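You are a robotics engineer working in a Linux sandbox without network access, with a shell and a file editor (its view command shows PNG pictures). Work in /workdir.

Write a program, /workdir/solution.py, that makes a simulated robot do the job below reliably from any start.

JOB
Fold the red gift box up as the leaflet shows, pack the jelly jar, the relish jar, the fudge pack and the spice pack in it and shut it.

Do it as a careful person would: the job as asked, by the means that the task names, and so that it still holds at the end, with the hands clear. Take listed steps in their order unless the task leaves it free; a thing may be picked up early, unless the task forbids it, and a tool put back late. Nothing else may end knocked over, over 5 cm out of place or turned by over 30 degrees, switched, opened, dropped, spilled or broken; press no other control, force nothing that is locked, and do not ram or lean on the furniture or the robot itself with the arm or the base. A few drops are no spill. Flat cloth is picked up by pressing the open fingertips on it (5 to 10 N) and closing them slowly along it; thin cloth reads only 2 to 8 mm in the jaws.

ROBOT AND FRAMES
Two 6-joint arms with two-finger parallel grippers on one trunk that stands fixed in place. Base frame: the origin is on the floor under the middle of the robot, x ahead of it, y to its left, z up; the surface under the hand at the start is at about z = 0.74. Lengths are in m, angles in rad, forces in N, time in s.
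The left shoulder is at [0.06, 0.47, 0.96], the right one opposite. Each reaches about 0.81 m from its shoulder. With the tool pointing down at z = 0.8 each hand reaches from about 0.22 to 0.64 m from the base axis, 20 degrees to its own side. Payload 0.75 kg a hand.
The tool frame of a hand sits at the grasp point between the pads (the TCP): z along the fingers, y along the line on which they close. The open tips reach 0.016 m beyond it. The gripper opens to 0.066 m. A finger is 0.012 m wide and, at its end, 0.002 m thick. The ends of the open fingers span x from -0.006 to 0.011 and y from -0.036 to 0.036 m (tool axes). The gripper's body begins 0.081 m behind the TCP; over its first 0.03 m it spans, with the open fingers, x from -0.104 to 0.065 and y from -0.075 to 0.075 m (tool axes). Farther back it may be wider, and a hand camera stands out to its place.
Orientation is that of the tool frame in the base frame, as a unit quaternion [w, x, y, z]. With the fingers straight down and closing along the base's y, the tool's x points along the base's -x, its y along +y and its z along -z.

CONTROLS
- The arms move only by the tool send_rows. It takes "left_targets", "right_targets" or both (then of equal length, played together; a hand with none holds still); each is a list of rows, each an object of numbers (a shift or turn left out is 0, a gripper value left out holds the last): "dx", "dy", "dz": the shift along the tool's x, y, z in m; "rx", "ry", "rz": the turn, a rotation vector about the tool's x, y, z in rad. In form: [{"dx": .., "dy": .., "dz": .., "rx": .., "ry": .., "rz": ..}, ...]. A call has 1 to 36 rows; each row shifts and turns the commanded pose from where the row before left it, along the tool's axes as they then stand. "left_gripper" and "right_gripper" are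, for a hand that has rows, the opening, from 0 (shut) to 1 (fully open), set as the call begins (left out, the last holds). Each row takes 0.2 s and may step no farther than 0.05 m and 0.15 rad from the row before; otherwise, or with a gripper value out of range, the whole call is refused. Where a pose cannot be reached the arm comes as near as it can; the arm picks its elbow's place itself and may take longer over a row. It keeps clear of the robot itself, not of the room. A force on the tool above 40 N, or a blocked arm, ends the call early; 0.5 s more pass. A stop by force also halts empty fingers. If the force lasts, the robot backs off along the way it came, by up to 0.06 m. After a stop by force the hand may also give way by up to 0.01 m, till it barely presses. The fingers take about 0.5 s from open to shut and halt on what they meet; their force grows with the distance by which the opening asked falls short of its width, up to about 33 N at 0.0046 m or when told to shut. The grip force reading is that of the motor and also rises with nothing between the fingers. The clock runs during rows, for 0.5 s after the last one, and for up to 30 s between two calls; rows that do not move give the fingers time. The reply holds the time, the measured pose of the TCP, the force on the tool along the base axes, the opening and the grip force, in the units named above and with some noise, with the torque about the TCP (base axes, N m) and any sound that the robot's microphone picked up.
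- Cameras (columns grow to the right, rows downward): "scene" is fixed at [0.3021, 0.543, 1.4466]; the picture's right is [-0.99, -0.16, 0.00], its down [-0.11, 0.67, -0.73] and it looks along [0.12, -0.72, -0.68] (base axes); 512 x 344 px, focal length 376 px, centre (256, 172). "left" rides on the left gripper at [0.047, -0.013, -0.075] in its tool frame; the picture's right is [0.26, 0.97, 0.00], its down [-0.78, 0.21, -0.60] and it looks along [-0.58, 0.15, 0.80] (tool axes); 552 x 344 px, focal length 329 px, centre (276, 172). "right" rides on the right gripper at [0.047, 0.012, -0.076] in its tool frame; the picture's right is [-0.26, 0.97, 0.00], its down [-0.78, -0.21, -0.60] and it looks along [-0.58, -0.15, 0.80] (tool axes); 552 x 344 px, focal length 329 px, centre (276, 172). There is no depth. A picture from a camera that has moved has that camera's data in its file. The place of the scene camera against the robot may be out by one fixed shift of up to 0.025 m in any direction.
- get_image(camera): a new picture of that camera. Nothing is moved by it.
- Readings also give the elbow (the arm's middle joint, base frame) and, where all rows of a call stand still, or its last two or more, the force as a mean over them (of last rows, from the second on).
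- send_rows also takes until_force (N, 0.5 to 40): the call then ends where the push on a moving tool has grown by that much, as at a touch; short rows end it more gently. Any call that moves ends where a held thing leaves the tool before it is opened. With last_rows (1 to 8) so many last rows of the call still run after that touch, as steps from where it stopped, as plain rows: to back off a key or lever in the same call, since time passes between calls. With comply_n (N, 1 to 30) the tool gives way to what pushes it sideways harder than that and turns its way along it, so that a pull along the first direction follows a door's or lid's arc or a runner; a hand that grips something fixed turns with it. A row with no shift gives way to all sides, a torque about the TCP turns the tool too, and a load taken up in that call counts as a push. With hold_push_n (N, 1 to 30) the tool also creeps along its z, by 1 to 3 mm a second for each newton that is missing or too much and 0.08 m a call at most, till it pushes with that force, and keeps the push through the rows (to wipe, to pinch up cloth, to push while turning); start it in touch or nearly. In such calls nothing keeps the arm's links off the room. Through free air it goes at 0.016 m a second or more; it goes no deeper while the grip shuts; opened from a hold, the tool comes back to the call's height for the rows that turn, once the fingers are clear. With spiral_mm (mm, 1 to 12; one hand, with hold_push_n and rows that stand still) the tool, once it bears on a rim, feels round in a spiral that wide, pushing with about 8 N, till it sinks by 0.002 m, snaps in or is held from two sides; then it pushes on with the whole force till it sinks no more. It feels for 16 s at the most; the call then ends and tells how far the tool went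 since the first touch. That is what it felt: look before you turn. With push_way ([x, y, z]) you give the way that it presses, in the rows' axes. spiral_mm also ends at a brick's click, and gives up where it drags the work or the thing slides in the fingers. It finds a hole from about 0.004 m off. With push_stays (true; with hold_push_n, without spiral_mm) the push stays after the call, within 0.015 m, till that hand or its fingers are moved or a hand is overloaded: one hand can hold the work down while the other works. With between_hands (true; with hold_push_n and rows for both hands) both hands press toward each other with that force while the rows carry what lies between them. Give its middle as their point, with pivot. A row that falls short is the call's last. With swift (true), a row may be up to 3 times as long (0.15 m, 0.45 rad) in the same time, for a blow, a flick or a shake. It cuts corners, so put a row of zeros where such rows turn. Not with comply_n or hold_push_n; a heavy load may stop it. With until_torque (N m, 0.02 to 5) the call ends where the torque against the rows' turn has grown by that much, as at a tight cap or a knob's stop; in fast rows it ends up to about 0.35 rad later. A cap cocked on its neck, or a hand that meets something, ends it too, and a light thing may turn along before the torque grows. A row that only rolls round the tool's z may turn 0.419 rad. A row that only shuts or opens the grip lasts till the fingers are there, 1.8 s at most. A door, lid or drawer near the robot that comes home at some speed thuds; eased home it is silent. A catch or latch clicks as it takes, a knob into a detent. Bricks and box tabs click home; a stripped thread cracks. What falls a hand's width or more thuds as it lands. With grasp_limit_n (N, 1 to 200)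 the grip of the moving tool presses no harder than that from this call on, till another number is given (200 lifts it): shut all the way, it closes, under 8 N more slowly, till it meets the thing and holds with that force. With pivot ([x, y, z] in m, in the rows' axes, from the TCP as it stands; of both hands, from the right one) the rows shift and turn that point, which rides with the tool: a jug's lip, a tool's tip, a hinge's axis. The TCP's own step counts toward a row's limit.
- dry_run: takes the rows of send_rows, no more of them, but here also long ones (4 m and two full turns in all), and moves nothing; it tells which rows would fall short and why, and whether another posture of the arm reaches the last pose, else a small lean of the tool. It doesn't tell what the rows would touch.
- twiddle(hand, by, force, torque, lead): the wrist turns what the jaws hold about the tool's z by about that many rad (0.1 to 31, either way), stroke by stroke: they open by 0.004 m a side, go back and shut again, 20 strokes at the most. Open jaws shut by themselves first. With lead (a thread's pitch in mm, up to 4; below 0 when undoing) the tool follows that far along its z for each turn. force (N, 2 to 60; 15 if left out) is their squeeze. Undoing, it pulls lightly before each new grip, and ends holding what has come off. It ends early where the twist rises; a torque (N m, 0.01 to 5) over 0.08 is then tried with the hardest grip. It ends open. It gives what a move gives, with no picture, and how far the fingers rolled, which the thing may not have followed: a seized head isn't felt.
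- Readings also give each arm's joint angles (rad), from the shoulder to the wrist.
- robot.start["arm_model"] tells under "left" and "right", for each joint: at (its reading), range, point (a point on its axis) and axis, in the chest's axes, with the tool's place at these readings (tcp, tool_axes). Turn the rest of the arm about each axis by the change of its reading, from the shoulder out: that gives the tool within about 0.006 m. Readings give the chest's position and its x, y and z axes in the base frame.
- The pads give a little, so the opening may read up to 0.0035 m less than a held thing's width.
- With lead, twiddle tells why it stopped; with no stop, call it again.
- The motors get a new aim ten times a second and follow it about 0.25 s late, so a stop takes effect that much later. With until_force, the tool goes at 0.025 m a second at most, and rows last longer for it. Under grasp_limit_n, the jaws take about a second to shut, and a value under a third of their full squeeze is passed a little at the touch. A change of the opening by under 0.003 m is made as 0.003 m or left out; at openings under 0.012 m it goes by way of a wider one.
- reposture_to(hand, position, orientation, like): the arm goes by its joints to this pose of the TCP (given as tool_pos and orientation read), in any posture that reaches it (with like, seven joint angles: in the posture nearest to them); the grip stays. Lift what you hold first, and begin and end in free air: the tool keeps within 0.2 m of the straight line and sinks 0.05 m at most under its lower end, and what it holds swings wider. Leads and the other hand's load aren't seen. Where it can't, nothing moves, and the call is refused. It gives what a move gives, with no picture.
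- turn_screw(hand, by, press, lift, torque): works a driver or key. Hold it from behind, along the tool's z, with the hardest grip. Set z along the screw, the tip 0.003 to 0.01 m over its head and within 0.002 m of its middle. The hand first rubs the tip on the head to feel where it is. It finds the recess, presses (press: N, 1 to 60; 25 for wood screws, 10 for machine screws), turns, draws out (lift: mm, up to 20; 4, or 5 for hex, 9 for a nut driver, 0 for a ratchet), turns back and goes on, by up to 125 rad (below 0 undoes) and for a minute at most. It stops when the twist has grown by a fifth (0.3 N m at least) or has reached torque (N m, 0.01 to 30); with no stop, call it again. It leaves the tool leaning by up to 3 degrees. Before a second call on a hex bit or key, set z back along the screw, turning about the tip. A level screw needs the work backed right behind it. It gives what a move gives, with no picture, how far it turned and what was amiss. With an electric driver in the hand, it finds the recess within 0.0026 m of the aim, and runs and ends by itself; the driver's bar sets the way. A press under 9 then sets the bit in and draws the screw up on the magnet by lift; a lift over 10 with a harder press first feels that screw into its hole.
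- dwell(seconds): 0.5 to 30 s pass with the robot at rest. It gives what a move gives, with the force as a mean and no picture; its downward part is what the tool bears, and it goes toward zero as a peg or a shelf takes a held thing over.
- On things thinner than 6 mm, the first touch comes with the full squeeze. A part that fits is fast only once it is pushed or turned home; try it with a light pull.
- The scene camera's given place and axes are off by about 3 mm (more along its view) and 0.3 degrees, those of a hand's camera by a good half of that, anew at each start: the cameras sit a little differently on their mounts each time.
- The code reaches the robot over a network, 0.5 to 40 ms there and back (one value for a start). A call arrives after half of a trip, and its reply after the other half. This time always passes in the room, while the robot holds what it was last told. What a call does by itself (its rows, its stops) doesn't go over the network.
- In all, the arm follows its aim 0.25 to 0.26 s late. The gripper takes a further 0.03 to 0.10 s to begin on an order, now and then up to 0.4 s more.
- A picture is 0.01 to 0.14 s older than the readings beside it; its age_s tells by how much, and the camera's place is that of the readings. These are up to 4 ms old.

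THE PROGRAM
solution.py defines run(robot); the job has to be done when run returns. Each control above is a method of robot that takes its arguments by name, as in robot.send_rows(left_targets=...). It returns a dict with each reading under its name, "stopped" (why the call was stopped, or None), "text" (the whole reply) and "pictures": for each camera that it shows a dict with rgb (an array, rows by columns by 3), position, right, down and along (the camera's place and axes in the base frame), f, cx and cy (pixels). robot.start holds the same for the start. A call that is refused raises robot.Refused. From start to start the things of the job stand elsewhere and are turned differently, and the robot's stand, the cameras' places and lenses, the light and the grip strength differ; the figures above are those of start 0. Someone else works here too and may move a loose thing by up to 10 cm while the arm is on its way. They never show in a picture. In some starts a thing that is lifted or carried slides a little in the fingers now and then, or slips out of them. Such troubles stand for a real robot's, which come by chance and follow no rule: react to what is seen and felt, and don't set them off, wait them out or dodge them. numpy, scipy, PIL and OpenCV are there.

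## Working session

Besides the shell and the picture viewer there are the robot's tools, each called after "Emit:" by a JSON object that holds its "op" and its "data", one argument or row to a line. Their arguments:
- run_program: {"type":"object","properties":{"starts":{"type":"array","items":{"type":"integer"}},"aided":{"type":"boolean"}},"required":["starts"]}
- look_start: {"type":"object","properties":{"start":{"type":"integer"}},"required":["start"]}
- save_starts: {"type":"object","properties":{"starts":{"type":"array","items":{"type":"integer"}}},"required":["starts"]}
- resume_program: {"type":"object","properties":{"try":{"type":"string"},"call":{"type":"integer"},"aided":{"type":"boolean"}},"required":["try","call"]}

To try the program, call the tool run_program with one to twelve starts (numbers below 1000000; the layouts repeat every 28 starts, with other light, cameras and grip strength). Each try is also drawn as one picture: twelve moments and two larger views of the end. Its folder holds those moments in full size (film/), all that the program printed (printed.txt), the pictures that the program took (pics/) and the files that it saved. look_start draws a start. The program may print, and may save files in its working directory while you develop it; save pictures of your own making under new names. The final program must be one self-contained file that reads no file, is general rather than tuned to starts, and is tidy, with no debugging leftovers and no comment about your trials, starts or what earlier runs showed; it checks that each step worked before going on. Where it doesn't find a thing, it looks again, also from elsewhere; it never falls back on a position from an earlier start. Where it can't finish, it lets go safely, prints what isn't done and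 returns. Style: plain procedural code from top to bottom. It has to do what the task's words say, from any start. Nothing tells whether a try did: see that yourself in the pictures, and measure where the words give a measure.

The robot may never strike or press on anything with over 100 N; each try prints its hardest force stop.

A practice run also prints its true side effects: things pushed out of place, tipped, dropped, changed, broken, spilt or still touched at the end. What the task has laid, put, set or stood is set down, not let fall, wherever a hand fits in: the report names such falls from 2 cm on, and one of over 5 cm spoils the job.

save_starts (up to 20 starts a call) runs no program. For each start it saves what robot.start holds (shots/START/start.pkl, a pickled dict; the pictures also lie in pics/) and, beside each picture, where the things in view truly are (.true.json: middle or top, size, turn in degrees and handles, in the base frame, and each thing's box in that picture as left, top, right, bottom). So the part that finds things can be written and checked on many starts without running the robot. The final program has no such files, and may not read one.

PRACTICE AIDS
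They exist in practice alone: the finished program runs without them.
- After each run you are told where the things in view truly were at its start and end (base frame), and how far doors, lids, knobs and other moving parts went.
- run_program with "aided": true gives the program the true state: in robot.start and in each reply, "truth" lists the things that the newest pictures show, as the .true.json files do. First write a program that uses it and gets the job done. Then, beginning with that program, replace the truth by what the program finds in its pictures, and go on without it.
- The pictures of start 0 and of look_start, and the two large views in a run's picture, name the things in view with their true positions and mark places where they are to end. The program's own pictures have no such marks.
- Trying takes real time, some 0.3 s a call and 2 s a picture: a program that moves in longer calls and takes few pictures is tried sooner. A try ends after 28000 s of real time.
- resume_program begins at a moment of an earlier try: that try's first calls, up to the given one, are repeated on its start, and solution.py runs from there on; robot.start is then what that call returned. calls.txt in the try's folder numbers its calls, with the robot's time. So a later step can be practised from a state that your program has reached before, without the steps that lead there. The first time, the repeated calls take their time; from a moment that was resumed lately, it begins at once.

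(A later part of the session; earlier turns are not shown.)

```bash
cd /workdir; for s in 1 2 6 8 10 12 16 27; do echo "=== $s"; sed -n '/== work/,/== front/p' runs/044_start$s/dev.txt | grep -v "see " | cut -c1-170 | head -14; done; cat dev/mont.py; cat dev/rep.py
```

```text
=== 1
153 238s == work front=2? back=80? lbe=5? | 416 -5 742 y0 t0
160 256s   butt [-128.6   33.3   -0.6] g66.0 [-15. -10.  10.] back=78 lbe=5 | 417 -6 741 y0 t0
162 258s   up [-112.8   34.4   39.6] g66.0 [ -9. -10.  -6.] front=39 back=77 lbe=5 | 418 -6 741 y1 t0
176 294s   over [-6.6 10.1 29.2] g44.6 [ -6. -15.   5.] front=32 back=71 lbe=6 lo=4 | 512 31 749 y27 t4
188 330s   over [-20.3   0.4  27.3] g44.2 [-10. -12.   5.] front=118 back=70 lbe=5 rfe=-2 ro=2 | 536 41 742 y34 t0
194 338s == front front=69 back=70 lbe=5 ro=2? | 532 42 741 y33 t0
=== 2
139 207s == work front=2? back=81? lbe=6? | 425 5 741 y0 t0
146 224s   butt [-127.    30.     0.3] g65.9 [-18. -10.  13.] back=78 lbe=6 | 425 5 741 y0 t0
148 227s   up [-105.3   32.7   41.5] g65.9 [-2. -1. -4.] front=12 back=77 lbe=6 | 429 5 741 y1 t0
159 260s   over [-22.4  -5.1  33.1] g44.5 [ -8. -12.   6.] front=138 back=77 lfe=-5 lbe=6 rfe=-5 | 435 7 741 y3 t0
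165 268s == front front=82? back=76? lbe=6 | 433 8 742 y3 t0
=== 6
131 202s == work back=78? lbe=6? | 420 -1 741 y0 t0
138 219s   butt [-128.    31.8   -0.6] g66.0 [-17. -13.  14.] back=74 lbe=6 | 421 -3 741 y0 t0
140 222s   up [-94.3  35.6  43.7] g66.0 [-2. -6. -2.] front=8 back=74 lbe=6 | 424 -3 741 y1 t0
149 228s   butt [-125.9   21.6   -0.7] g66.0 [-17. -12.  13.] front=8 back=74 lbe=6 | 423 -3 741 y1 t0
151 231s   up [-109.9   24.    39. ] g66.0 [ -8. -10.  -4.] front=43 back=74 lbe=6 | 425 -3 741 y2 t0
162 264s   over [-24.  -10.1  33.3] g44.5 [-4. -5.  4.] front=133 back=74 lbe=6 | 436 -1 742 y5 t0
168 272s == front front=79? back=73? lbe=6 | 434 0 741 y6 t0
=== 8
157 232s == work front=2? back=79? lbe=6? | 426 1 741 y0 t0
164 250s   butt [-126.    31.1    1.1] g66.0 [-16.  -9.  11.] back=77 lbe=6 | 426 1 741 y0 t0
166 252s   up [-97.7  37.2  41.4] g65.7 [-2. -5. -5.] front=10 back=76 lbe=6 | 429 0 741 y2 t0
175 259s   butt [-121.5   21.7    1.2] g66.0 [-14.  -7.   9.] front=10 back=76 lbe=6 | 429 0 741 y2 t0
177 262s   up [-103.1   27.    38.4] g66.0 [ -7. -10.  -6.] front=47 back=76 lbe=6 | 429 0 742 y3 t0
188 295s   over [-23.9  -8.   32.9] g44.3 [-6. -7.  6.] front=139 back=76 lfe=-7 lbe=6 rfe=-7 | 433 2 741 y4 t0
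   BAD 194 find_box share 0.74 err [-2.6  0.   0. ] *front+13
194 303s == front front=83? back=75? lbe=6 | 431 3 742 y4 t0
=== 10
143 215s == work back=80? lbe=6? | 416 0 741 y0 t0
150 233s   butt [-129.4   30.8    0.9] g66.0 [-20. -13.  14.] back=77 lbe=6 | 416 0 741 y0 t0
152 235s   up [-109.8   34.7   40.9] g66.0 [-10. -11.  -2.] front=38 back=76 lbe=5 | 421 1 741 y2 t0
163 268s   over [-23.1  -9.   31.3] g44.5 [-7. -9.  4.] front=137 back=76 lfe=-3 lbe=5 rfe=-3 | 435 4 742 y6 t0
169 277s == front front=81? back=76? lbe=5 | 433 5 742 y6 t0
=== 12
165 253s == work back=80? lbe=6? | 421 2 741 y0 t0
172 271s   butt [-131.1   29.4    1.4] g66.0 [-18. -11.  18.] back=77 lbe=6 | 422 2 741 y0 t0
174 273s   up [-109.8   31.8   41.2] g66.0 [-8. -7. -4.] front=39 back=76 lbe=5 | 426 3 741 y2 t0
185 306s   over [-21.8  -8.6  33.9] g44.5 [-8. -9.  5.] front=137 back=76 lfe=-3 lbe=5 rfe=-3 | 438 5 742 y6 t0
191 315s == front front=81? back=76? lbe=5 | 437 6 741 y6 t0
=== 16
150 221s == work front=2? back=78? lbe=5? | 415 0 741 y0 t0
157 238s   butt [-130.9   29.9   -2.2] g66.0 [-18. -14.  13.] back=76 lbe=5 | 417 -2 741 y1 t0
159 241s   up [-110.4   32.2   40.7] g66.0 [-8. -8. -2.] front=42 back=75 lbe=5 | 421 -3 741 y3 t0
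170 274s   over [-22.3  -7.6  33.5] g44.6 [ -8. -11.   7.] front=141 back=75 lfe=-10 lbe=5 rfe=-10 | 424 0 741 y4 t0
176 282s == front front=84? back=75? lbe=5 | 422 2 742 y4 t0
=== 27
155 245s == work front=2? back=80? lbe=5? | 419 2 741 y-1 t0
162 263s   butt [-129.3   29.5   -1.6] g65.9 [-15.  -7.  14.] back=76 lbe=5 | 419 1 741 y-1 t0
164 266s   up [-98.6  36.7  39.8] g65.9 [ 1. -0. -6.] front=12 back=76 lbe=5 | 423 2 741 y2 t0
173 272s   butt [-123.6   25.8   -1.3] g65.9 [-16. -12.   9.] front=12 back=76 lbe=5 | 423 2 741 y2 t0
175 275s   up [-106.7   25.    40.8] g65.9 [ -8. -11.  -4.] front=49 back=76 lbe=5 | 423 2 741 y2 t0
186 308s   over [-24.8  -9.   34. ] g44.4 [-6. -6.  5.] front=138 back=75 lfe=-4 lbe=5 rfe=-4 | 427 4 742 y3 t0
192 316s == front front=82? back=75? lbe=5 | 426 5 741 y3 t0
import sys, glob, pickle, numpy as np
from PIL import Image, ImageDraw
# usage: mont.py run [cols] [scale] [from] [to]
d=sorted(glob.glob(f'/workdir/runs/{sys.argv[1]}*'))[-1]
cols=int(sys.argv[2]) if len(sys.argv)>2 else 3
sc=float(sys.argv[3]) if len(sys.argv)>3 else 1
fs=[f for f in sorted(glob.glob(d+'/pics/*.png')) if not f.split('/')[-1].startswith('000')]
if len(sys.argv)>4: fs=eval('fs['+sys.argv[4]+']') if ':' in sys.argv[4] else [fs[int(i)] for i in sys.argv[4].split(',')]
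W,H=int(552*sc),int(344*sc)
out=Image.new('RGB',(W*cols,H*((len(fs)+cols-1)//cols)))
for i,f in enumerate(fs):
    im=Image.open(f).convert('RGB')
    if 'scene' not in f: im=im.rotate(180)
    im=Image.fromarray((255*(np.array(im)/255.)**0.7).astype(np.uint8))
    im=im.resize((int(im.width*sc),H),Image.LANCZOS); ImageDraw.Draw(im).text((3,3),f.split('/')[-1],fill=(255,255,0))
    out.paste(im,(W*(i%cols),H*(i//cols)))
out.save('/workdir/v/a.png'); print(d,len(fs))
"""Replays logged pictures through the vision code."""
import sys,glob,pickle,copy,time,numpy as np,cv2
from PIL import Image
exec(''.join(open(f).read() for f in sorted(glob.glob('/workdir/src/*.py'))))
np.set_printoptions(precision=2,suppress=True,linewidth=200)
out=print
class Rep:
    def __init__(s,run):
        s.d=sorted(glob.glob('/workdir/runs/'+run))[-1]; s.n=int(s.d.split('start')[-1]); s.L=pickle.load(open(s.d+'/log.pkl','rb'))
        s.start=pickle.load(open(s.d+'/start.pkl','rb')); s.i=0; TRUTH.clear()
    def get_image(s,camera=None):
        l=s.L[s.i]; s.i+=1; assert camera==l['cam'],(camera,l['cam'])
        for h in HANDS:
            arm[h]['reading']=copy.deepcopy(l['arm'][h]['reading'])
        TRUTH.update(l['truth']); DEV['seen']=l['seen']
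        return {'pictures':{camera:dict(l['pic'],rgb=cv2.imdecode(l['pic']['rgb'],1))}}
    def view(s,i): s.i=i; return take_view(s,s.L[i]['cam'])
    def index(s,call): return [l['n'] for l in s.L].index(call)
    def at(s,call,count=1):
        """the mind before the count pictures that end with this call, and those views"""
        i=s.index(call); recall(s.L[i-count+1]); return [s.view(k) for k in range(i-count+1,i+1)]
    def survey(s):
        global travel,anchor,map_table
        travel=lambda *a,**k:True; anchor=lambda h:None; m=map_table
        def keep(v): s.views=v; m(v)
        map_table=keep; set_up(s); scene_error[:]=0; s.i=0; note(s.start)
        try: survey(s)
        finally: map_table=m
        return s.views
def overlay(view,placed=None):
    im=np.uint8(255*(np.clip(view['rgb'],0,255)/255)**.7); im[view['clear']<.5]//=2; im[view['clear']<.5,2]+=60
    pts,px,nr,pn=rim(view,placed or box_panels())
    for x,y in px: im[int(round(y)),int(round(x))]=(0,255,255)
    return cv2.copyMakeBorder(im,0,0,0,552-im.shape[1],cv2.BORDER_CONSTANT)
def sheet(ims,cols=3,f='a'):
    ims=ims+[ims[0]*0]*(-len(ims)%cols); Image.fromarray(np.vstack([np.hstack(ims[i:i+cols]) for i in range(0,len(ims),cols)])).save('/workdir/v/%s.png'%f)
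```

```bash
cd /workdir; for s in 6 10; do echo "=== $s"; sed -n '/== router/,$p' runs/044_start$s/dev.txt | cut -c1-190 | head -24; done; echo == 27;  sed -n '/== louter/,$p' runs/044_start27/dev.txt | cut -c1-190
```

```text
=== 6
239 446s == router front=85 back=68 lbe=86 ro=28 rt=2 ri=8 | 432 2 742 y7 t0
   see 246 look share 0.82 err [-2.1  1.3  0.9] *back+2
249 462s   pinch [92.8 67.  73.7] g2.0 [-10.   4.   6.] front=79? back=68 lbe=86 ro=29 rt=2 ri=8 | 432 1 742 y6 t0
   see 252 look share 0.75 err [-1.2  1.2  0.1] lid-7
252 464s == held front=79? back=84 lid=5 lbe=86 ro=29 rt=2 ri=8 | 429 2 742 y8 t0
255 469s   over [-34.1 113.7 117.3] g66.0 [ 2. -1. -7.] front=79? back=85 lid=4 lbe=86 ro=75 rt=7 ri=14 | 429 2 742 y7 t0
257 471s   over [-33.9  75.5  98.8] g66.0 [-8. -8.  6.] front=79? back=85 lid=4 lbe=86 rt=15 ri=25 | 429 3 741 y7 t0
259 472s   over [-31.9  53.6  72. ] g66.0 [-7. -7.  6.] front=79 back=85 lid=4 lbe=86 rfe=96 rbe=98 rt=59 ri=30 | 429 3 741 y7 t0
261 474s   down 202 [-29.6  49.8  57.2] g54.2 [-7. -8.  5.] front=80 back=85 lid=4 lbe=86 rfe=97 rbe=93 rt=62 ri=46 | 429 3 741 y7 t0
263 474s   down 225 [-25.3  56.6  39. ] g41.0 [-7. -7.  5.] front=80 back=85 lid=4 lbe=86 rfe=94 rbe=93 rt=56 ri=80 | 429 4 741 y7 t0
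265 475s   down 248 [-23.6  70.   32.1] g28.5 [-10. -11.  14.] front=80 back=86 lid=4 lbe=86 rt=51 ri=101 | 429 4 741 y7 t0
   ! call 266 ['<lambda>', 'roll_side', 'move'] ['stopped in row 4 (right hand): the held thing left the tool; the commanded pose is now the measured one']
268 480s   pinched [-27.6  97.1  10.3] g8.3 [-2. -1. -8.] front=82 back=87 lid=3 lbe=86 rt=58 ri=122 | 428 0 742 y7 t0
272 484s   slid [-26.9  97.    3.3] g8.5 [-4. -4. 14.] front=83 back=87 lid=2 lbe=86 rt=60 ri=119 | 429 0 742 y7 t0
274 486s   pinched [-28.2  98.9   6. ] g8.5 [ 1.  2. -4.] front=83 back=87 lid=2 lbe=86 rt=59 ri=121 | 428 -1 743 y7 t1
278 490s   slid [-28.4  98.1   3.2] g8.5 [-7. -7.  1.] front=83 back=87 lid=2 lbe=86 rt=60 ri=119 | 428 -1 742 y7 t0
280 493s   pinched [-27.9  98.4   7.3] g8.5 [ -0.   0. -10.] front=83 back=87 lid=2 lbe=86 rt=59 ri=121 | 428 -1 744 y7 t1
284 497s   slid [-28.5  97.9   2.9] g8.5 [-5. -4.  2.] front=83 back=87 lid=2 lbe=86 rt=61 ri=119 | 427 -1 742 y7 t0
286 500s   pinched [-27.8  98.    7.9] g8.5 [  6.   9. -10.] front=83 back=87 lid=3 lbe=86 rt=59 ri=121 | 428 -1 744 y7 t1
290 504s   slid [-29.9  98.8   3.2] g8.8 [-3. -4.  2.] front=83 back=87 lid=2 lbe=86 rt=61 ri=119 | 426 -2 742 y7 t0
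298 517s END front=76 back=82? lbe=86 ro=52 rt=32 ri=71 | 395 -17 795 y11 t56
=== 10
240 451s == router front=85 back=70 lfe=94 ro=28 ri=12 | 436 6 742 y6 t0
   see 247 look share 0.81 err [0.2 0.1 0.5] front-6 *back+1
250 468s   pinch [91.  67.  73.5] g1.8 [-4.  4.  4.] front=82? back=70 lfe=93 ro=29 ri=12 | 438 5 741 y5 t0
   see 253 look share 0.81 err [ 0.7 -0.5  0.3] front-6
253 469s == held front=82? back=86 lid=4 lfe=93 ro=29 ri=12 | 437 6 742 y6 t0
256 474s   over [-34.1 115.6 116.1] g66.0 [ 1. -1. -7.] front=82? back=86 lid=4 lfe=93 ro=73 rt=4 ri=20 | 437 6 741 y6 t0
258 476s   over [-33.2  75.2  99.7] g66.0 [-8. -7.  6.] front=82? back=86 lid=4 lfe=93 rt=11 ri=31 | 437 6 741 y6 t0
260 478s   over [-31.1  52.1  72.9] g66.0 [-4. -5.  6.] front=82 back=86 lid=4 lfe=93? rt=54 ri=38 | 437 6 741 y6 t0
262 479s   down 202 [-29.2  48.1  55.2] g54.1 [-7. -8.  5.] front=82 back=86 lid=4 lfe=93 rfe=94 rt=73 ri=40 | 437 6 741 y6 t0
264 480s   down 225 [-25.2  55.3  37.2] g40.0 [-8. -8.  5.] front=83 back=86 lid=4 lfe=93 rfe=94 rt=77 ri=62 | 437 7 741 y6 t0
266 481s   down 248 [-25.1  70.4  23. ] g23.9 [-8. -7.  4.] front=83 back=86 lid=4 lfe=93 rt=79 ri=86 | 439 9 741 y5 t0
268 484s   pinched [-27.   95.1  11.5] g8.1 [ 2.  4. -5.] front=84 lid=2 lfe=93 rt=71 ri=109 | 438 4 742 y7 t0
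272 488s   slid [-25.3  95.7   5.6] g8.5 [-6. -5. 20.] front=84 lid=2 lfe=93 rt=74 ri=106 | 439 4 741 y7 t0
274 490s   pinched [-25.   95.9   8.2] g8.3 [ 2.  3. -4.] front=84 lfe=93 rt=74 ri=107 | 439 3 742 y7 t0
278 494s   slid [-24.8  95.7   5.3] g8.5 [-4. -2.  8.] front=84 lfe=93 rt=73 ri=107 | 439 3 741 y7 t0
280 497s   pinched [-26.2  95.9   7.6] g8.3 [ 1.  2. -4.] front=83 lfe=93 rt=69 ri=111 | 439 3 742 y7 t0
284 501s   slid [-26.8  95.8   5.5] g8.5 [-8. -7.  6.] front=83 lfe=93 rt=70 ri=110 | 438 3 741 y6 t0
286 504s   pinched [-25.9  96.8   7.7] g8.3 [ 1.  4. -3.] front=83 lfe=93 rt=69 ri=111 | 438 2 742 y7 t0
290 508s   slid [-25.4  96.2   5.4] g8.5 [-2. -2.  4.] front=83 lfe=93 rt=70 ri=111 | 438 2 741 y7 t0
298 522s END front=81 back=81? lfe=93 rbe=85 ro=52 rt=40 ri=66 | 387 -21 741 y14 t0
== 27
319 564s == louter front=85 lo=28 lt=3 li=10 rt=82 ri=98 | 435 1 741 y4 t0
322 570s   over [-36.8 115.6 114.4] g65.9 [-7.  7.  2.] front=85 lo=74 lt=7 li=16 rt=82 ri=98 | 435 1 741 y4 t0
324 572s   over [-37.   76.7  95.9] g65.9 [-7.  7.  4.] front=85 lt=16 li=28 rt=82 ri=98 | 435 1 741 y4 t0
326 573s   over [-35.8  54.8  68.7] g65.9 [-6.  8.  6.] front=85 lt=61 li=33 rt=82 ri=98 | 435 1 741 y4 t0
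328 574s   down 202 [-34.6  52.2  52. ] g54.0 [-6.  9.  4.] front=85 lt=80 li=33 rt=82 ri=98 | 435 1 741 y4 t0
330 575s   down 225 [-30.6  58.3  34.7] g42.2 [-6. 10.  5.] front=85 lt=92 li=43 rt=82 ri=98 | 435 1 741 y4 t0
332 577s   down 248 [-29.   74.7  19.1] g27.0 [-7.  9.  3.] front=85 lt=92 li=71 rt=82 ri=98 | 437 -1 741 y4 t0
334 580s   pinched [-30.5  94.7  11.4] g8.1 [ 2. -4. -6.] front=84 lt=70 li=110 rt=82 ri=98 | 437 -1 742 y4 t0
338 584s   slid [-27.8  95.1   2.6] g8.1 [ 1. -4. 13.] front=84 lt=78 li=102 rt=82 ri=98 | 437 0 741 y4 t0
340 586s   pinched [-32.2  97.7   6.3] g8.1 [-2.  0. -3.] front=85 lt=79 li=101 rt=83 ri=97 | 434 3 743 y5 t1
344 590s   slid [-31.1  97.7   2.5] g8.5 [ 2. -5.  7.] front=84 lt=79 li=101 rt=83 ri=97 | 434 3 741 y4 t0
346 593s   pinched [-31.   99.7   5.7] g8.1 [ 1. -1. -4.] front=85 lt=79 li=102 rt=84 ri=97 | 432 4 743 y5 t1
350 597s   slid [-31.1  99.3   2.5] g8.5 [-3.  3.  7.] front=85 lt=79 li=101 rt=84 ri=97 | 432 4 741 y5 t0
352 600s   pinched [-28.1 100.    6.6] g8.1 [  8. -11.  -4.] front=85 lt=79 li=102 rt=84 ri=96 | 433 5 743 y4 t1
356 604s   slid [-29.1  99.7   2.5] g8.5 [ 0. -2.  6.] front=85 lt=79 li=101 rt=84 ri=96 | 432 5 741 y4 t0
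364 617s END front=87 lt=79 li=100 rt=84 ri=96 | 425 0 741 y3 t0
```

```bash
cd /workdir; for s in 2 8 12 16; do echo "=== $s"; sed -n '/== held/,/== step2/p' runs/044_start$s/dev.txt | grep -E "down 2|pinched|slid|!" | cut -c1-150; done
```

```text
=== 2
258 471s   down 202 [-32.4  49.9  54.5] g53.8 [-9. -8.  4.] front=83 lbe=87 rt=76 ri=35 | 432 8 741 y3 t0
260 472s   down 225 [-28.   57.1  37. ] g40.2 [ -8. -10.   5.] front=84 lbe=87 rt=89 ri=47 | 432 10 741 y3 t0
262 473s   down 248 [-27.9  72.   22.5] g26.1 [-7. -9.  4.] front=85 lbe=87 rt=95 ri=66 | 433 11 741 y3 t0
264 475s   pinched [-26.   95.1  16.3] g8.2 [ 2.  4. -1.] front=84 lbe=87 rt=68 ri=112 | 434 8 742 y4 t0
268 479s   slid [-24.7  95.6   4. ] g8.6 [-2.  0. 11.] front=84 lbe=87 rt=79 ri=101 | 434 8 741 y4 t0
270 482s   pinched [-27.5  98.8   6.8] g8.6 [ 2.  3. -4.] front=84 lbe=87 rt=78 ri=102 | 432 5 743 y4 t1
274 487s   slid [-28.8  98.3   3.6] g8.6 [-1. -0.  4.] front=84 lbe=87 rt=79 ri=101 | 431 5 741 y4 t0
276 489s   pinched [-27.   99.1   7.3] g8.2 [ 6.  8. -2.] front=84 lbe=87 rt=78 ri=102 | 430 4 742 y4 t0
   ! call 278 ['<lambda>', 'roll_side', 'move'] ['heard: click, click']
280 493s   slid [-27.8  98.3   3.5] g8.6 [-6. -5.  5.] front=86 lbe=87 rt=80 ri=100 | 429 5 741 y4 t0
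313 539s   down 202 [-34.1  50.8  55.4] g53.8 [-7.  9.  5.] front=86 lt=74 li=36 rt=80 ri=100 | 430 6 741 y3 t0
315 540s   down 225 [-30.6  58.2  37.1] g39.8 [-7. 10.  5.] front=86 lt=99 li=36 rt=80 ri=100 | 430 6 741 y3 t0
   ! call 316 ['<lambda>', 'roll_side', 'move'] ['stopped in row 2 (left hand): the held thing left the tool; the commanded pose is now the measured o
318 543s   down 248 [-29.   71.7  23.9] g26.1 [-8. 10.  4.] front=86 lt=98 li=60 rt=80 ri=100 | 430 5 742 y3 t0
320 545s   pinched [-26.9  92.6  17.1] g8.2 [ 0. -2. -1.] front=86 lt=70 li=110 rt=80 ri=100 | 432 4 742 y2 t0
   ! call 322 ['<lambda>', 'roll_side', 'move'] ['heard: click, click']
324 549s   slid [-25.   92.6   7. ] g8.2 [-2.  2. 15.] front=86 lt=83 li=98 rt=80 ri=100 | 433 4 742 y2 t0
=== 8
287 507s   down 202 [-33.4  50.8  55.3] g53.9 [-8. -9.  5.] front=84 rt=84 ri=30 | 430 1 741 y3 t0
289 508s   down 225 [-31.3  56.4  35.9] g42.2 [-8. -9.  6.] front=85 rt=94 ri=46 | 430 1 741 y3 t0
291 509s   down 248 [-30.3  68.2  25.2] g24.8 [-7. -6.  5.] front=86 rt=98 ri=62 | 430 2 741 y3 t0
293 512s   pinched [-27.8  89.8  19.9] g8.4 [ 4.  8. -1.] front=84 rt=69 ri=111 | 432 1 741 y3 t0
   ! call 295 ['<lambda>', 'roll_side', 'move'] ['heard: click, click']
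297 516s   slid [-26.9  90.3  15.5] g8.7 [-6. -4. 28.] front=84 rt=81 ri=100 | 432 1 741 y4 t0
330 562s   down 202 [-32.2  50.8  55.3] g54.2 [-7.  9.  5.] front=84 lt=69 li=41 rt=81 ri=99 | 434 0 742 y3 t0
332 563s   down 225 [-26.5  59.1  36.6] g40.6 [-7. 10.  6.] front=84 lt=83 li=53 rt=81 ri=99 | 435 0 742 y3 t0
334 565s   down 248 [-24.9  74.9  23.6] g26.4 [-2.  4.  4.] front=84 lt=82 li=78 rt=81 ri=99 | 435 -1 742 y3 t0
336 568s   pinched [-26.6  96.2  13.5] g8.4 [ 2. -4. -6.] front=84 lt=69 li=111 rt=81 ri=99 | 436 0 742 y3 t0
   ! call 338 ['<lambda>', 'roll_side', 'move'] ['heard: click, click']
340 572s   slid [-26.9  96.    3.2] g8.4 [-2.  2. 12.] front=84 lt=80 li=100 rt=81 ri=99 | 436 0 742 y3 t0
=== 12
284 519s   down 202 [-32.2  49.2  56.9] g54.1 [-8. -9.  4.] front=83 lid=2 lfe=94 rfe=95 rt=78 ri=32 | 440 7 741 y6 t0
286 520s   down 225 [-28.1  56.8  37.6] g42.2 [-7. -9.  3.] front=84 lid=2 lfe=94 rt=86 ri=52 | 441 8 741 y6 t0
288 522s   down 248 [-27.4  69.7  26. ] g24.1 [-6. -9.  5.] front=85 lid=2 lfe=94 rt=94 ri=68 | 441 9 741 y6 t0
290 524s   pinched [-27.1  93.3  17.1] g8.1 [ 4.  9. -6.] front=84 lfe=94 rt=69 ri=111 | 441 6 742 y7 t0
   ! call 292 ['<lambda>', 'roll_side', 'move'] ['heard: click, click']
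294 528s   slid [-27.7  93.8   4.8] g8.3 [-4. -3. 13.] front=84 lfe=94 rt=81 ri=100 | 442 5 741 y7 t0
327 574s   down 202 [-32.2  49.6  53.9] g53.9 [-6.  7.  5.] front=85 lfe=94 lt=68 li=43 rt=81 ri=99 | 443 1 741 y7 t0
329 575s   down 225 [-27.7  57.   35.8] g42.1 [-6.  9.  5.] front=85 lfe=93 lt=90 li=45 rt=81 ri=99 | 444 0 741 y6 t0
   ! call 330 ['<lambda>', 'roll_side', 'move'] ['stopped in row 2 (left hand): the held thing left the tool; the commanded pose is now the measured o
332 577s   down 248 [-25.4  73.2  22.6] g24.7 [ 10. -12.  -4.] front=85 lt=91 li=70 rt=81 ri=99 | 444 0 741 y6 t0
334 580s   pinched [-27.2  94.4  13.7] g8.3 [ 5. -5. -6.] front=85 lt=70 li=110 rt=81 ri=99 | 444 0 742 y6 t0
   ! call 336 ['<lambda>', 'roll_side', 'move'] ['heard: click, click']
338 584s   slid [-27.   94.8   3.1] g8.3 [-4.  4. 12.] front=85 lt=81 li=99 rt=81 ri=99 | 444 1 742 y6 t0
=== 16
269 484s   down 202 [-35.5  50.   54.5] g54.2 [-7. -8.  5.] front=84 back=87 lid=3 lfe=84? rt=83 ri=25 | 423 7 741 y6 t0
271 484s   down 225 [-31.3  57.8  37.4] g40.3 [ -6. -10.   6.] front=85 back=87 lid=3 lfe=84? rt=95 ri=38 | 423 8 741 y5 t0
273 485s   down 248 [-27.8  72.5  24.7] g24.5 [-6. -8.  5.] front=86 back=87 lid=3 lfe=84? rt=98 ri=62 | 424 9 741 y5 t0
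275 488s   pinched [-25.4  93.1  19.8] g8.4 [4. 5. 0.] front=85 back=87 lid=3 lfe=84? rt=70 ri=110 | 425 10 741 y6 t0
   ! call 277 ['<lambda>', 'roll_side', 'move'] ['heard: click, click']
279 492s   slid [-29.2  96.2   2.2] g8.4 [ 1.  3. 12.] front=85 lid=2 lfe=84? rt=83 ri=98 | 424 7 741 y6 t0
312 538s   down 202 [-33.1  49.5  53.3] g54.2 [-7.  7.  4.] front=85 lt=83 li=30 rt=83 ri=97 | 422 4 741 y7 t0
314 539s   down 225 [-27.8  58.3  35. ] g40.3 [-6.  8.  4.] front=85? lt=97 li=41 rt=83 ri=97 | 422 4 741 y7 t0
   ! call 315 ['<lambda>', 'roll_side', 'move'] ['stopped in row 2 (left hand): the held thing left the tool; the commanded pose is now the measured o
317 541s   down 248 [-25.8  72.7  24. ] g25.1 [-6.  9.  4.] front=85? lt=97 li=64 rt=83 ri=97 | 423 3 742 y6 t0
319 545s   pinched [-24.9  92.7  18.8] g8.4 [ 4. -5. -3.] front=85? lt=70 li=110 rt=83 ri=97 | 425 2 742 y6 t0
   ! call 321 ['<lambda>', 'roll_side', 'move'] ['heard: click, click']
323 549s   slid [-25.9  94.1   5.4] g8.4 [ 3. -6. 13.] front=86 lt=83 li=97 rt=83 ri=97 | 424 3 742 y6 t0
```

```bash
cd /workdir; ls runs | tr '\n' ' '; ls runs/044_start27 old; grep -n "heard" runs/044_start27/dev.txt; sed -n 330,364p runs/044_start27/calls.txt | cut -c1-200 | head -40
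```

```text
003_start0 004_start0 005_start16 006_start16 007_start16 008_start16 009_start0 010_start0 011_start0 012_start0 012_start26 012_start8 013_start0 014_start0 015_start26 015_start3 016_start26 017_start26 017_start3 018_start26 018_start3 019_start3 020_start3 021_start3 022_start3 023_start3 024_start3 025_start3 026_start3 027_start3 028_start3 029_start3 030_start3 031_start16 031_start3 032_start3 033_start3 034_start3 035_start3 036_start3 037_start3 038_start3 039_start3 040_start3 041_start0 041_start10 041_start16 041_start3 041_start8 042_start3 043_start3 044_start0 044_start1 044_start10 044_start12 044_start16 044_start19 044_start2 044_start24 044_start27 044_start5 044_start6 044_start8 old:
src6

runs/044_start27:
calls.txt
dev.txt
film
film.png
log.pkl
marks.pkl
moves.pkl
pics
printed.txt
solution.py
start.pkl
87:   ! call 293 ['<lambda>', 'roll_side', 'move'] ['heard: click, click']
330 575.4 s get_image
331 576.9 s send_rows
332 577.0 s get_image
333 578.3 s send_rows
334 579.6 s send_rows
335 580.8 s send_rows
336 582.5 s send_rows
337 583.7 s send_rows
338 583.7 s get_image
339 585.0 s send_rows
340 586.4 s send_rows
341 587.5 s send_rows
342 589.3 s send_rows
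343 590.4 s send_rows
344 590.4 s get_image
345 591.8 s send_rows
346 593.1 s send_rows
347 594.3 s send_rows
348 596.0 s send_rows
349 597.2 s send_rows
350 597.2 s get_image
351 598.5 s send_rows
352 599.9 s send_rows
353 601.0 s send_rows
354 602.8 s send_rows
355 603.9 s send_rows
356 603.9 s get_image
357 604.9 s send_rows
358 606.4 s send_rows
359 607.6 s send_rows
360 610.1 s send_rows
361 611.1 s send_rows
362 613.5 s send_rows
363 614.6 s send_rows
364 617.0 s send_rows
```

```bash
cd /workdir; for d in runs/0[0-3]*; do f=$d/dev.txt; [ -f $f ] || f=$d/printed.txt; n=$(grep -c "click" $f); [ $n -gt 0 ] && echo $d $n; done | tr '\n' ' '
```

```text
runs/034_start3 1 runs/035_start3 1 runs/036_start3 1 runs/037_start3 2 
```

```bash
cd /workdir; for n in 031_start3 032_start3 033_start3 034_start3 035_start3 036_start3; do echo "== $n"; f=runs/$n/dev.txt; [ -f $f ] || f=runs/$n/printed.txt; grep -E "down 2|pinch|slid|click|shut|sq" $f | tail -9 | cut -c1-150; done; for n in 033_start3 034_start3; do sed -n '/^def roll_side/,/^def /p' runs/$n/solution.py | tail -24 | cut -c1-190; done
```

```text
== 031_start3
69 115s   pinched [105.6 109.8  16.5] g1.8 [-14.  10.   8.] lbe=48 | 290 -5 742 y0 t0
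194 398s   pinched [90.1 67.5 75.4] g1.8 [-3.  2.  3.] front=83? back=71 lfe=90 lbe=90 rfe=91 rbe=90? ro=29 rt=2 ri=10 | 428 2 742 y2 t0
205 410s   down 202 [-33.6  50.2  55.1] g53.1 [-7. -8.  4.] front=83 back=90 lfe=90 lbe=90 rfe=91 rbe=90 ro=90 rt=71 ri=40 | 428 3 741 y2 t0
207 410s   down 225 [-29.5  58.9  39.8] g37.1 [-6. -8.  5.] front=84 back=90 lfe=90? lbe=90 rfe=92 rbe=90 ro=90 rt=85 ri=51 | 428 4 741 y2 t0
209 411s   down 248 [-27.4  72.7  29. ] g22.3 [-7. -7.  5.] front=86 back=90 lfe=90? lbe=90 rfe=90 rbe=90 ro=89 rt=98 ri=64 | 429 5 741 y2 t0
213 413s   pinched [-27.3  86.7  29.3] g16.9 [ 7. 14.  4.] front=84 back=90 lfe=90? lbe=90 rfe=89 rbe=90 ro=89 rt=83 ri=84 | 429 5 741 y2 t0
== 032_start3
205 410s   down 202 [-33.8  50.1  55.4] g53.1 [-8. -8.  5.] front=83 back=90 lfe=90 lbe=90 rfe=91? rbe=90 ro=90 rt=71 ri=40 | 428 3 741 y2 t0
207 411s   down 225 [-29.1  60.2  38.6] g39.2 [-7. -8.  4.] front=84? back=90 lfe=90 lbe=90 rfe=91? rbe=90 ro=88 rt=87 ri=51 | 428 4 741 y2 t0
209 412s   down 248 [-27.8  71.8  28.4] g22.7 [-5. -6.  5.] front=84? back=90 lfe=90 lbe=90 rfe=91? rbe=90 ro=90 rt=95 ri=66 | 429 6 741 y2 t0
213 413s   pinched [-27.3  87.1  29. ] g14.4 [2. 6. 2.] front=84 back=90 lfe=90? lbe=90 rfe=90 rbe=90 ro=89 rt=76 ri=95 | 429 6 741 y2 t0
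219 417s   pinch [-25.7  93.7  14.1] g8.1 [ 8. 13. -4.] front=83 back=91 lfe=90 lbe=90 rfe=90 rbe=90? ro=90 rt=69 ri=111 | 429 2 741 y2 t0
225 421s   pinch [-26.8  96.1   7.1] g8.1 [ 9. 14. -6.] front=83 back=91 lfe=90 lbe=90 rfe=90 rbe=90? ro=90 rt=69 ri=111 | 428 0 742 y2 t0
== 033_start3
205 410s   down 202 [-34.3  50.3  55.4] g53.1 [-8. -8.  5.] front=83 back=90 lfe=90 lbe=90 rfe=91 rbe=90 ro=90 rt=69 ri=41 | 428 3 741 y2 t0
207 410s   down 225 [-29.5  59.1  40.2] g37.1 [-7. -9.  6.] front=84 back=90 lfe=90? lbe=90 rfe=92 rbe=90 ro=90 rt=85 ri=50 | 428 4 741 y2 t0
209 412s   down 248 [-27.5  72.5  28.2] g22.1 [-5. -8.  4.] front=84 back=90 lfe=90? lbe=90 rfe=90 rbe=90 ro=89 rt=91 ri=72 | 430 6 741 y2 t0
213 413s   pinched [-26.5  90.4  28.4] g8.3 [ 7. 12.  4.] front=84 back=90 lfe=90? lbe=90 rfe=90 rbe=90 ro=90 rt=69 ri=111 | 430 6 741 y2 t0
217 416s   pinch [-25.3  93.7  10.2] g8.1 [ 9. 14.  1.] front=83 back=91 lfe=90? lbe=90 rfe=90 rbe=90 ro=90 rt=69 ri=111 | 430 3 742 y3 t0
== 034_start3
205 410s   down 202 [-34.1  49.8  54.8] g53.1 [-8. -8.  5.] front=83 back=90 lfe=90 lbe=90 rfe=91 rbe=90 ro=90 rt=71 ri=40 | 428 3 741 y2 t0
207 411s   down 225 [-29.7  59.   39.8] g37.1 [-7. -8.  5.] front=84 back=90 lfe=90? lbe=90 rfe=92 rbe=90 ro=90 rt=87 ri=49 | 428 4 741 y2 t0
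209 412s   down 248 [-27.6  72.8  27.9] g22.1 [-5. -8.  4.] front=85 back=90 lfe=90? lbe=90 rfe=90 rbe=90 ro=89 rt=94 ri=69 | 429 5 741 y2 t0
211 414s   pinched [-26.7  93.1  19.5] g8.3 [ 9. 15. -2.] front=84 back=90 lfe=90? lbe=90 rfe=90 rbe=90 ro=90 rt=69 ri=111 | 429 3 741 y2 t0
   ! call 213 ['heard: click, click']
214 417s   slid [-28.4  95.1   6.5] g9.2 [-1.  0. 14.] front=84 back=90 lfe=90? lbe=90 rfe=90 rbe=90 ro=90 rt=81 ri=99 | 428 2 741 y3 t0
== 035_start3
209 412s   down 248 [-27.5  71.9  29.4] g22.7 [-6. -7.  6.] front=86 back=90 lfe=90? lbe=90 rfe=90 rbe=90 ro=90 rt=98 ri=62 | 429 6 741 y2 t0
211 414s   pinched [-25.8  91.7  25. ] g8.5 [5. 9. 3.] front=83 back=90 lfe=90? lbe=90 rfe=90 rbe=90 ro=90 rt=70 ri=110 | 429 4 741 y2 t0
   ! call 213 ['heard: click, click']
214 417s   slid [-25.1  91.8  23.2] g8.5 [-8. -6. 34.] front=84 back=90 lfe=90? lbe=90 rfe=90 rbe=90 ro=90 rt=80 ri=100 | 429 4 741 y2 t0
243 461s   down 202 [-33.3  51.4  53.1] g52.9 [-6.  9.  4.] front=88? back=90? lfe=90 lbe=90 lo=90 lt=81 li=31 rfe=90 rbe=90 ro=90 rt=86 ri=94 | 430 7
245 462s   down 225 [-29.   59.4  38. ] g39.1 [-7.  9.  5.] front=88? back=90? lfe=90 lbe=90 lo=90 lt=99 li=34 rfe=90 rbe=90 ro=90 rt=87 ri=94 | 431 5
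247 463s   down 248 [-25.9  73.6  28.2] g23.4 [-5.  8.  6.] front=88? back=90? lfe=90 lbe=90 lo=90 lt=99 li=60 rfe=90 rbe=90 ro=90 rt=87 ri=93 | 433 4
249 467s   pinched [-25.3  88.9  23.9] g16.6 [  6. -11.   2.] front=88? back=90? lfe=90 lbe=90 lo=89 lt=79 li=91 rfe=90 rbe=90 ro=90 rt=87 ri=93 | 433
252 470s   slid [-26.2  88.   13.1] g19.1 [-1. -2. 18.] front=88 back=90? lfe=90 lbe=90? lo=89 lt=78 li=91 rfe=90 rbe=90? ro=90 rt=87 ri=93 | 433 4 74
== 036_start3
205 410s   down 202 [-33.9  50.1  55.4] g53.1 [-8. -8.  5.] front=83 back=90 lfe=90 lbe=90 rfe=91 rbe=90 ro=90 rt=70 ri=40 | 428 3 741 y2 t0
207 411s   down 225 [-29.7  58.6  39.9] g37.3 [-7. -8.  5.] front=84 back=90 lfe=90? lbe=90 rfe=92 rbe=90 ro=90 rt=86 ri=49 | 428 4 741 y2 t0
209 412s   down 248 [-27.7  72.3  29.1] g22.7 [-6. -7.  5.] front=86 back=90 lfe=90? lbe=90 rfe=90 rbe=90 ro=90 rt=98 ri=63 | 429 5 741 y2 t0
211 414s   pinched [-27.2  94.6  15.6] g8.3 [ 2.  4. -5.] front=84 back=91 lfe=90? lbe=90 rfe=90 rbe=90 ro=90 rt=69 ri=111 | 430 2 742 y3 t0
   ! call 213 ['heard: click, click']
214 417s   slid [-26.2  95.3   3.5] g9.2 [ 4.  6. 12.] front=84 back=91 lfe=90? lbe=90 rfe=90 rbe=90 ro=90 rt=81 ri=100 | 430 1 741 y3 t0
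```

```bash
cd /workdir; sed -n '/== step2/,$p' runs/044_start16/dev.txt | cut -c1-170 | head -40; echo; sed -n '/== work/,/== front/p' runs/044_start1/dev.txt | cut -c1-200; echo; for s in 0 1 2 5 6 8 10 12 16 24 27; do echo "== $s"; grep -E "^bias|sought|drew|BAD|!" runs/044_start$s/dev.txt | grep -v "click" | grep -v "left the tool" | cut -c1-170 | head -12; done
```

```text
332 558s == step2  | 430 10 741 y5 t0
   item 335 jelly jar 0.99 [-6.4 24.1  0. ] [651. 227. 760.] 0
337 570s   took jelly jar [238.5 222.1  14.3] g0.0 [-5.  3.  3.]  | 430 10 741 y5 t0
344 579s   sought jelly jar None  | 430 10 741 y5 t0
348 581s   sought jelly jar [0.543 0.237 0.74 ]  | 430 10 741 y5 t0
   item 351 jelly jar 0.78 [-129.4   23.1    0. ] [663. 195. 760.] 0
   item 355 jelly jar 0.83 [-124.4   40.1    0. ] [663. 195. 760.] 0
   item 359 jelly jar 0.79 [-129.4   23.1    0. ] [663. 195. 760.] 0
   item 363 jelly jar 0.82 [-123.4   42.1    0. ] [663. 195. 760.] 0
   item 367 jelly jar 0.80 [-129.4   23.1    0. ] [663. 195. 760.] 0
   item 371 jelly jar 0.83 [-123.4   42.1    0. ] [663. 195. 760.] 0
375 613s END  | 430 10 741 y5 t0

153 238s == work front=2? back=80? lbe=5? | 416 -5 742 y0 t0
   see 158 look share 0.90 err [-0.3 -0.2 -0. ] 
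160 256s   butt [-128.6   33.3   -0.6] g66.0 [-15. -10.  10.] back=78 lbe=5 | 417 -6 741 y0 t0
162 258s   up [-112.8   34.4   39.6] g66.0 [ -9. -10.  -6.] front=39 back=77 lbe=5 | 418 -6 741 y1 t0
   see 165 look share 0.87 err [-0.3 -0.4 -0.1] *front+1
176 294s   over [-6.6 10.1 29.2] g44.6 [ -6. -15.   5.] front=32 back=71 lbe=6 lo=4 | 512 31 749 y27 t4
   see 182 find_box share 0.92 err [-1.5 -0.6 -0.3] *front+0
188 330s   over [-20.3   0.4  27.3] g44.2 [-10. -12.   5.] front=118 back=70 lbe=5 rfe=-2 ro=2 | 536 41 742 y34 t0
   see 194 find_box share 0.90 err [-1.4 -1.3  0.3] *front+1
194 338s == front front=69 back=70 lbe=5 ro=2? | 532 42 741 y33 t0

== 0
bias [-3.7 -1.9  0. ] 0.47 cpu 4.7 items [-2.3 -1.1  0. ] [-1.3  2.9  0. ] [ 11.7   8.9 -73. ] [ -3.3   4.9 -11. ]
31 39s   drew fudge pack [200.6 276.8  89.5] g66.0 [ 1.  0. -8.]  | 337 -51 741 y-15 t0
37 45s   sought fudge pack [0.609 0.162 0.74 ]  | 337 -51 741 y-15 t0
   ! call 129 ['<lambda>', 'square_up', 'drag'] ['stopped in row 3 (left hand): the force on the tool passed its limit at 40 N (the readings are from after the stop); the
   BAD 190 look share 0.91 err [ 1.   4.3 -0.9] *front+4
   BAD 201 look share 0.90 err [ 0.9  4.  -0.9] *front+4
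== 1
bias [0.3 1.2 0. ] -0.02 cpu 4.9 items [-0.3 -2.2  0. ] [-2.3  3.8  0. ] [-0.3 -0.2 -2. ] [-3.3  0.8 -7. ]
47 58s   sought relish jar [ 0.507 -0.231  0.74 ]  | 314 14 741 y24 t0
   ! call 117 ['fold_back_wall', 'take_back_ear', 'prise'] ['stopped in row 4 (left hand): the force on the tool passed its limit at 40 N (the readings are from after the
== 2
bias [-4.5 -4.3  0. ] 0.14 cpu 4.6 items [-2.5  0.3  0. ] [-2.5 -0.7  0. ] [-1.5  0.3 -2. ] [-3.5  0.3 -2. ]
   ! call 123 ['<lambda>', 'square_up', 'drag'] ['stopped in row 4 (right hand): the force on the tool passed its limit at 40 N (the readings are from after the stop); th
398 662s   drew spice pack [157.6 353.   89. ] g65.9 [ 1. -1. -7.]  | 437 11 741 y2 t0
404 667s   sought spice pack [ 0.597 -0.324  0.74 ]  | 437 11 741 y2 t0
== 5
bias [-0.3  1.1  0. ] 1.48 cpu 4.5 items [-5.7  2.9  0. ] [-2.7  5.9  0. ] [-6.7  3.9  3. ] [2.3 4.9 3. ]
   ! call 89 ['<lambda>', 'square_up', 'drag'] ['stopped in row 3 (right hand): the force on the tool passed its limit at 40 N (the readings are from after the stop); the
   ! call 139 ['<lambda>', 'square_up', 'drag'] ['stopped in row 3 (right hand): the force on the tool passed its limit at 40 N (the readings are from after the stop); th
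   BAD 178 look share 0.79 err [-4.7  0.4 -0.8] *front-1
   BAD 200 look share 0.83 err [-4.4  0.6 -1.4] *front-0
== 6
bias [ 0.4 -0.7  0. ] -0.79 cpu 4.7 items [ 1.6 -2.3  0. ] [-4.4  0.7  0. ] [-2.4 -0.3  2. ] [-1.4  0.7  1. ]
== 8
bias [-3.8  0.5  0. ] 0.25 cpu 4.7 items [-2.2  0.5  0. ] [1.8 3.5 0. ] [-1.2  1.5 -2. ] [-0.2  5.5  4. ]
   ! call 141 ['<lambda>', 'square_up', 'drag'] ['stopped in row 5 (right hand): the force on the tool passed its limit at 40 N (the readings are from after the stop); th
   BAD 194 find_box share 0.74 err [-2.6  0.   0. ] *front+13
== 10
bias [3.3 1.1 0. ] 0.13 cpu 4.7 items [-4.3 -1.1  0. ] [2.7 3.9 0. ] [-0.3  0.9 -1. ] [ 2.7 -0.1  0. ]
== 12
bias [0.1 1.7 0. ] -0.16 cpu 4.7 items [ 2.9 -2.7  0. ] [-0.1  1.3  0. ] [ 0.9 -1.7  5. ] [ -4.1   0.3 -18. ]
31 41s   drew spice pack [253.1 183.4  91.6] g66.0 [ 1.  2. -8.]  | 328 74 741 y-13 t0
37 47s   sought spice pack [ 0.543 -0.165  0.74 ]  | 328 74 741 y-13 t0
   ! call 139 ['<lambda>', 'square_up', 'drag'] ['stopped in row 5 (right hand): the force on the tool passed its limit at 40 N (the readings are from after the stop); th
   ! call 149 ['<lambda>', 'square_up', 'drag'] ['stopped in row 4 (right hand): the force on the tool passed its limit at 40 N (the readings are from after the stop); th
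402 685s   sought fudge pack [0.495 0.351 0.74 ]  | 450 7 741 y6 t0
   BAD 461 look share 0.82 err [-0.2  0.8  0.2] *rw-66
   ! call 494 ['<lambda>', 'let_go', 'move'] ["left hand out of reach, approached as far as the arm can: row 1 (row 1: the arm can't take that pose from this posture; sho
== 16
bias [ 2.4 -1.1  0. ] -0.29 cpu 4.9 items [ 2.6 -0.9  0. ] [-2.4  1.1  0. ] [ 3.6 -2.9 -2. ] [-0.4  1.1 -2. ]
   ! call 124 ['<lambda>', 'square_up', 'drag'] ['stopped in row 3 (left hand): the force on the tool passed its limit at 40 N (the readings are from after the stop); the
   ! call 134 ['<lambda>', 'square_up', 'drag'] ['stopped in row 4 (right hand): the force on the tool passed its limit at 40 N (the readings are from after the stop); th
344 579s   sought jelly jar None  | 430 10 741 y5 t0
348 581s   sought jelly jar [0.543 0.237 0.74 ]  | 430 10 741 y5 t0
== 24
bias [ 0.  -2.2  0. ] -0.36 cpu 4.7 items [ 3.  -2.8  0. ] [-2.   2.2  0. ] [ 3.  -5.8  1. ] [-13.    4.2 -77. ]
31 38s   drew spice pack [320.6 149.7  86.4] g66.0 [ 2.  2. -8.]  | 293 28 741 y-6 t0
37 43s   sought spice pack [ 0.588 -0.15   0.74 ]  | 293 28 741 y-6 t0
42 54s   drew spice pack [256.9 161.5  90.1] g66.0 [ 2.  0. -8.]  | 291 30 741 y-6 t0
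48 59s   sought spice pack [ 0.525 -0.156  0.74 ]  | 291 30 741 y-6 t0
   ! call 155 ['<lambda>', 'square_up', 'drag'] ['stopped in row 3 (right hand): the force on the tool passed its limit at 40 N (the readings are from after the stop); th
   BAD 194 look share 0.87 err [-2.3  4.5  0.2] *front+9
   ! call 200 ['fold_front_wall', 'lift_front', 'prise'] ['stopped in row 5 (right hand): the force on the tool passed its limit at 40 N (the readings are from after the 
   BAD 205 look share 0.88 err [-2.3  5.  -0.3] *front+10
   BAD 220 look share 0.84 err [-1.1  4.6  0.2] front+8
   BAD 231 look share 0.79 err [-1.7  4.6 -0.2] front+8
   BAD 238 look share 0.90 err [-2.2  4.  -0. ] *front+7
== 27
bias [-1.1 -2.6  0. ] 0.12 cpu 4.9 items [ 2.1 -4.4  0. ] [1.1 0.6 0. ] [ 2.1 -5.4  5. ] [-2.9 -1.4  2. ]
   BAD 245 look share 0.83 err [-0.  -4.2 -0.2] *rfe+6 *rbe-1
```

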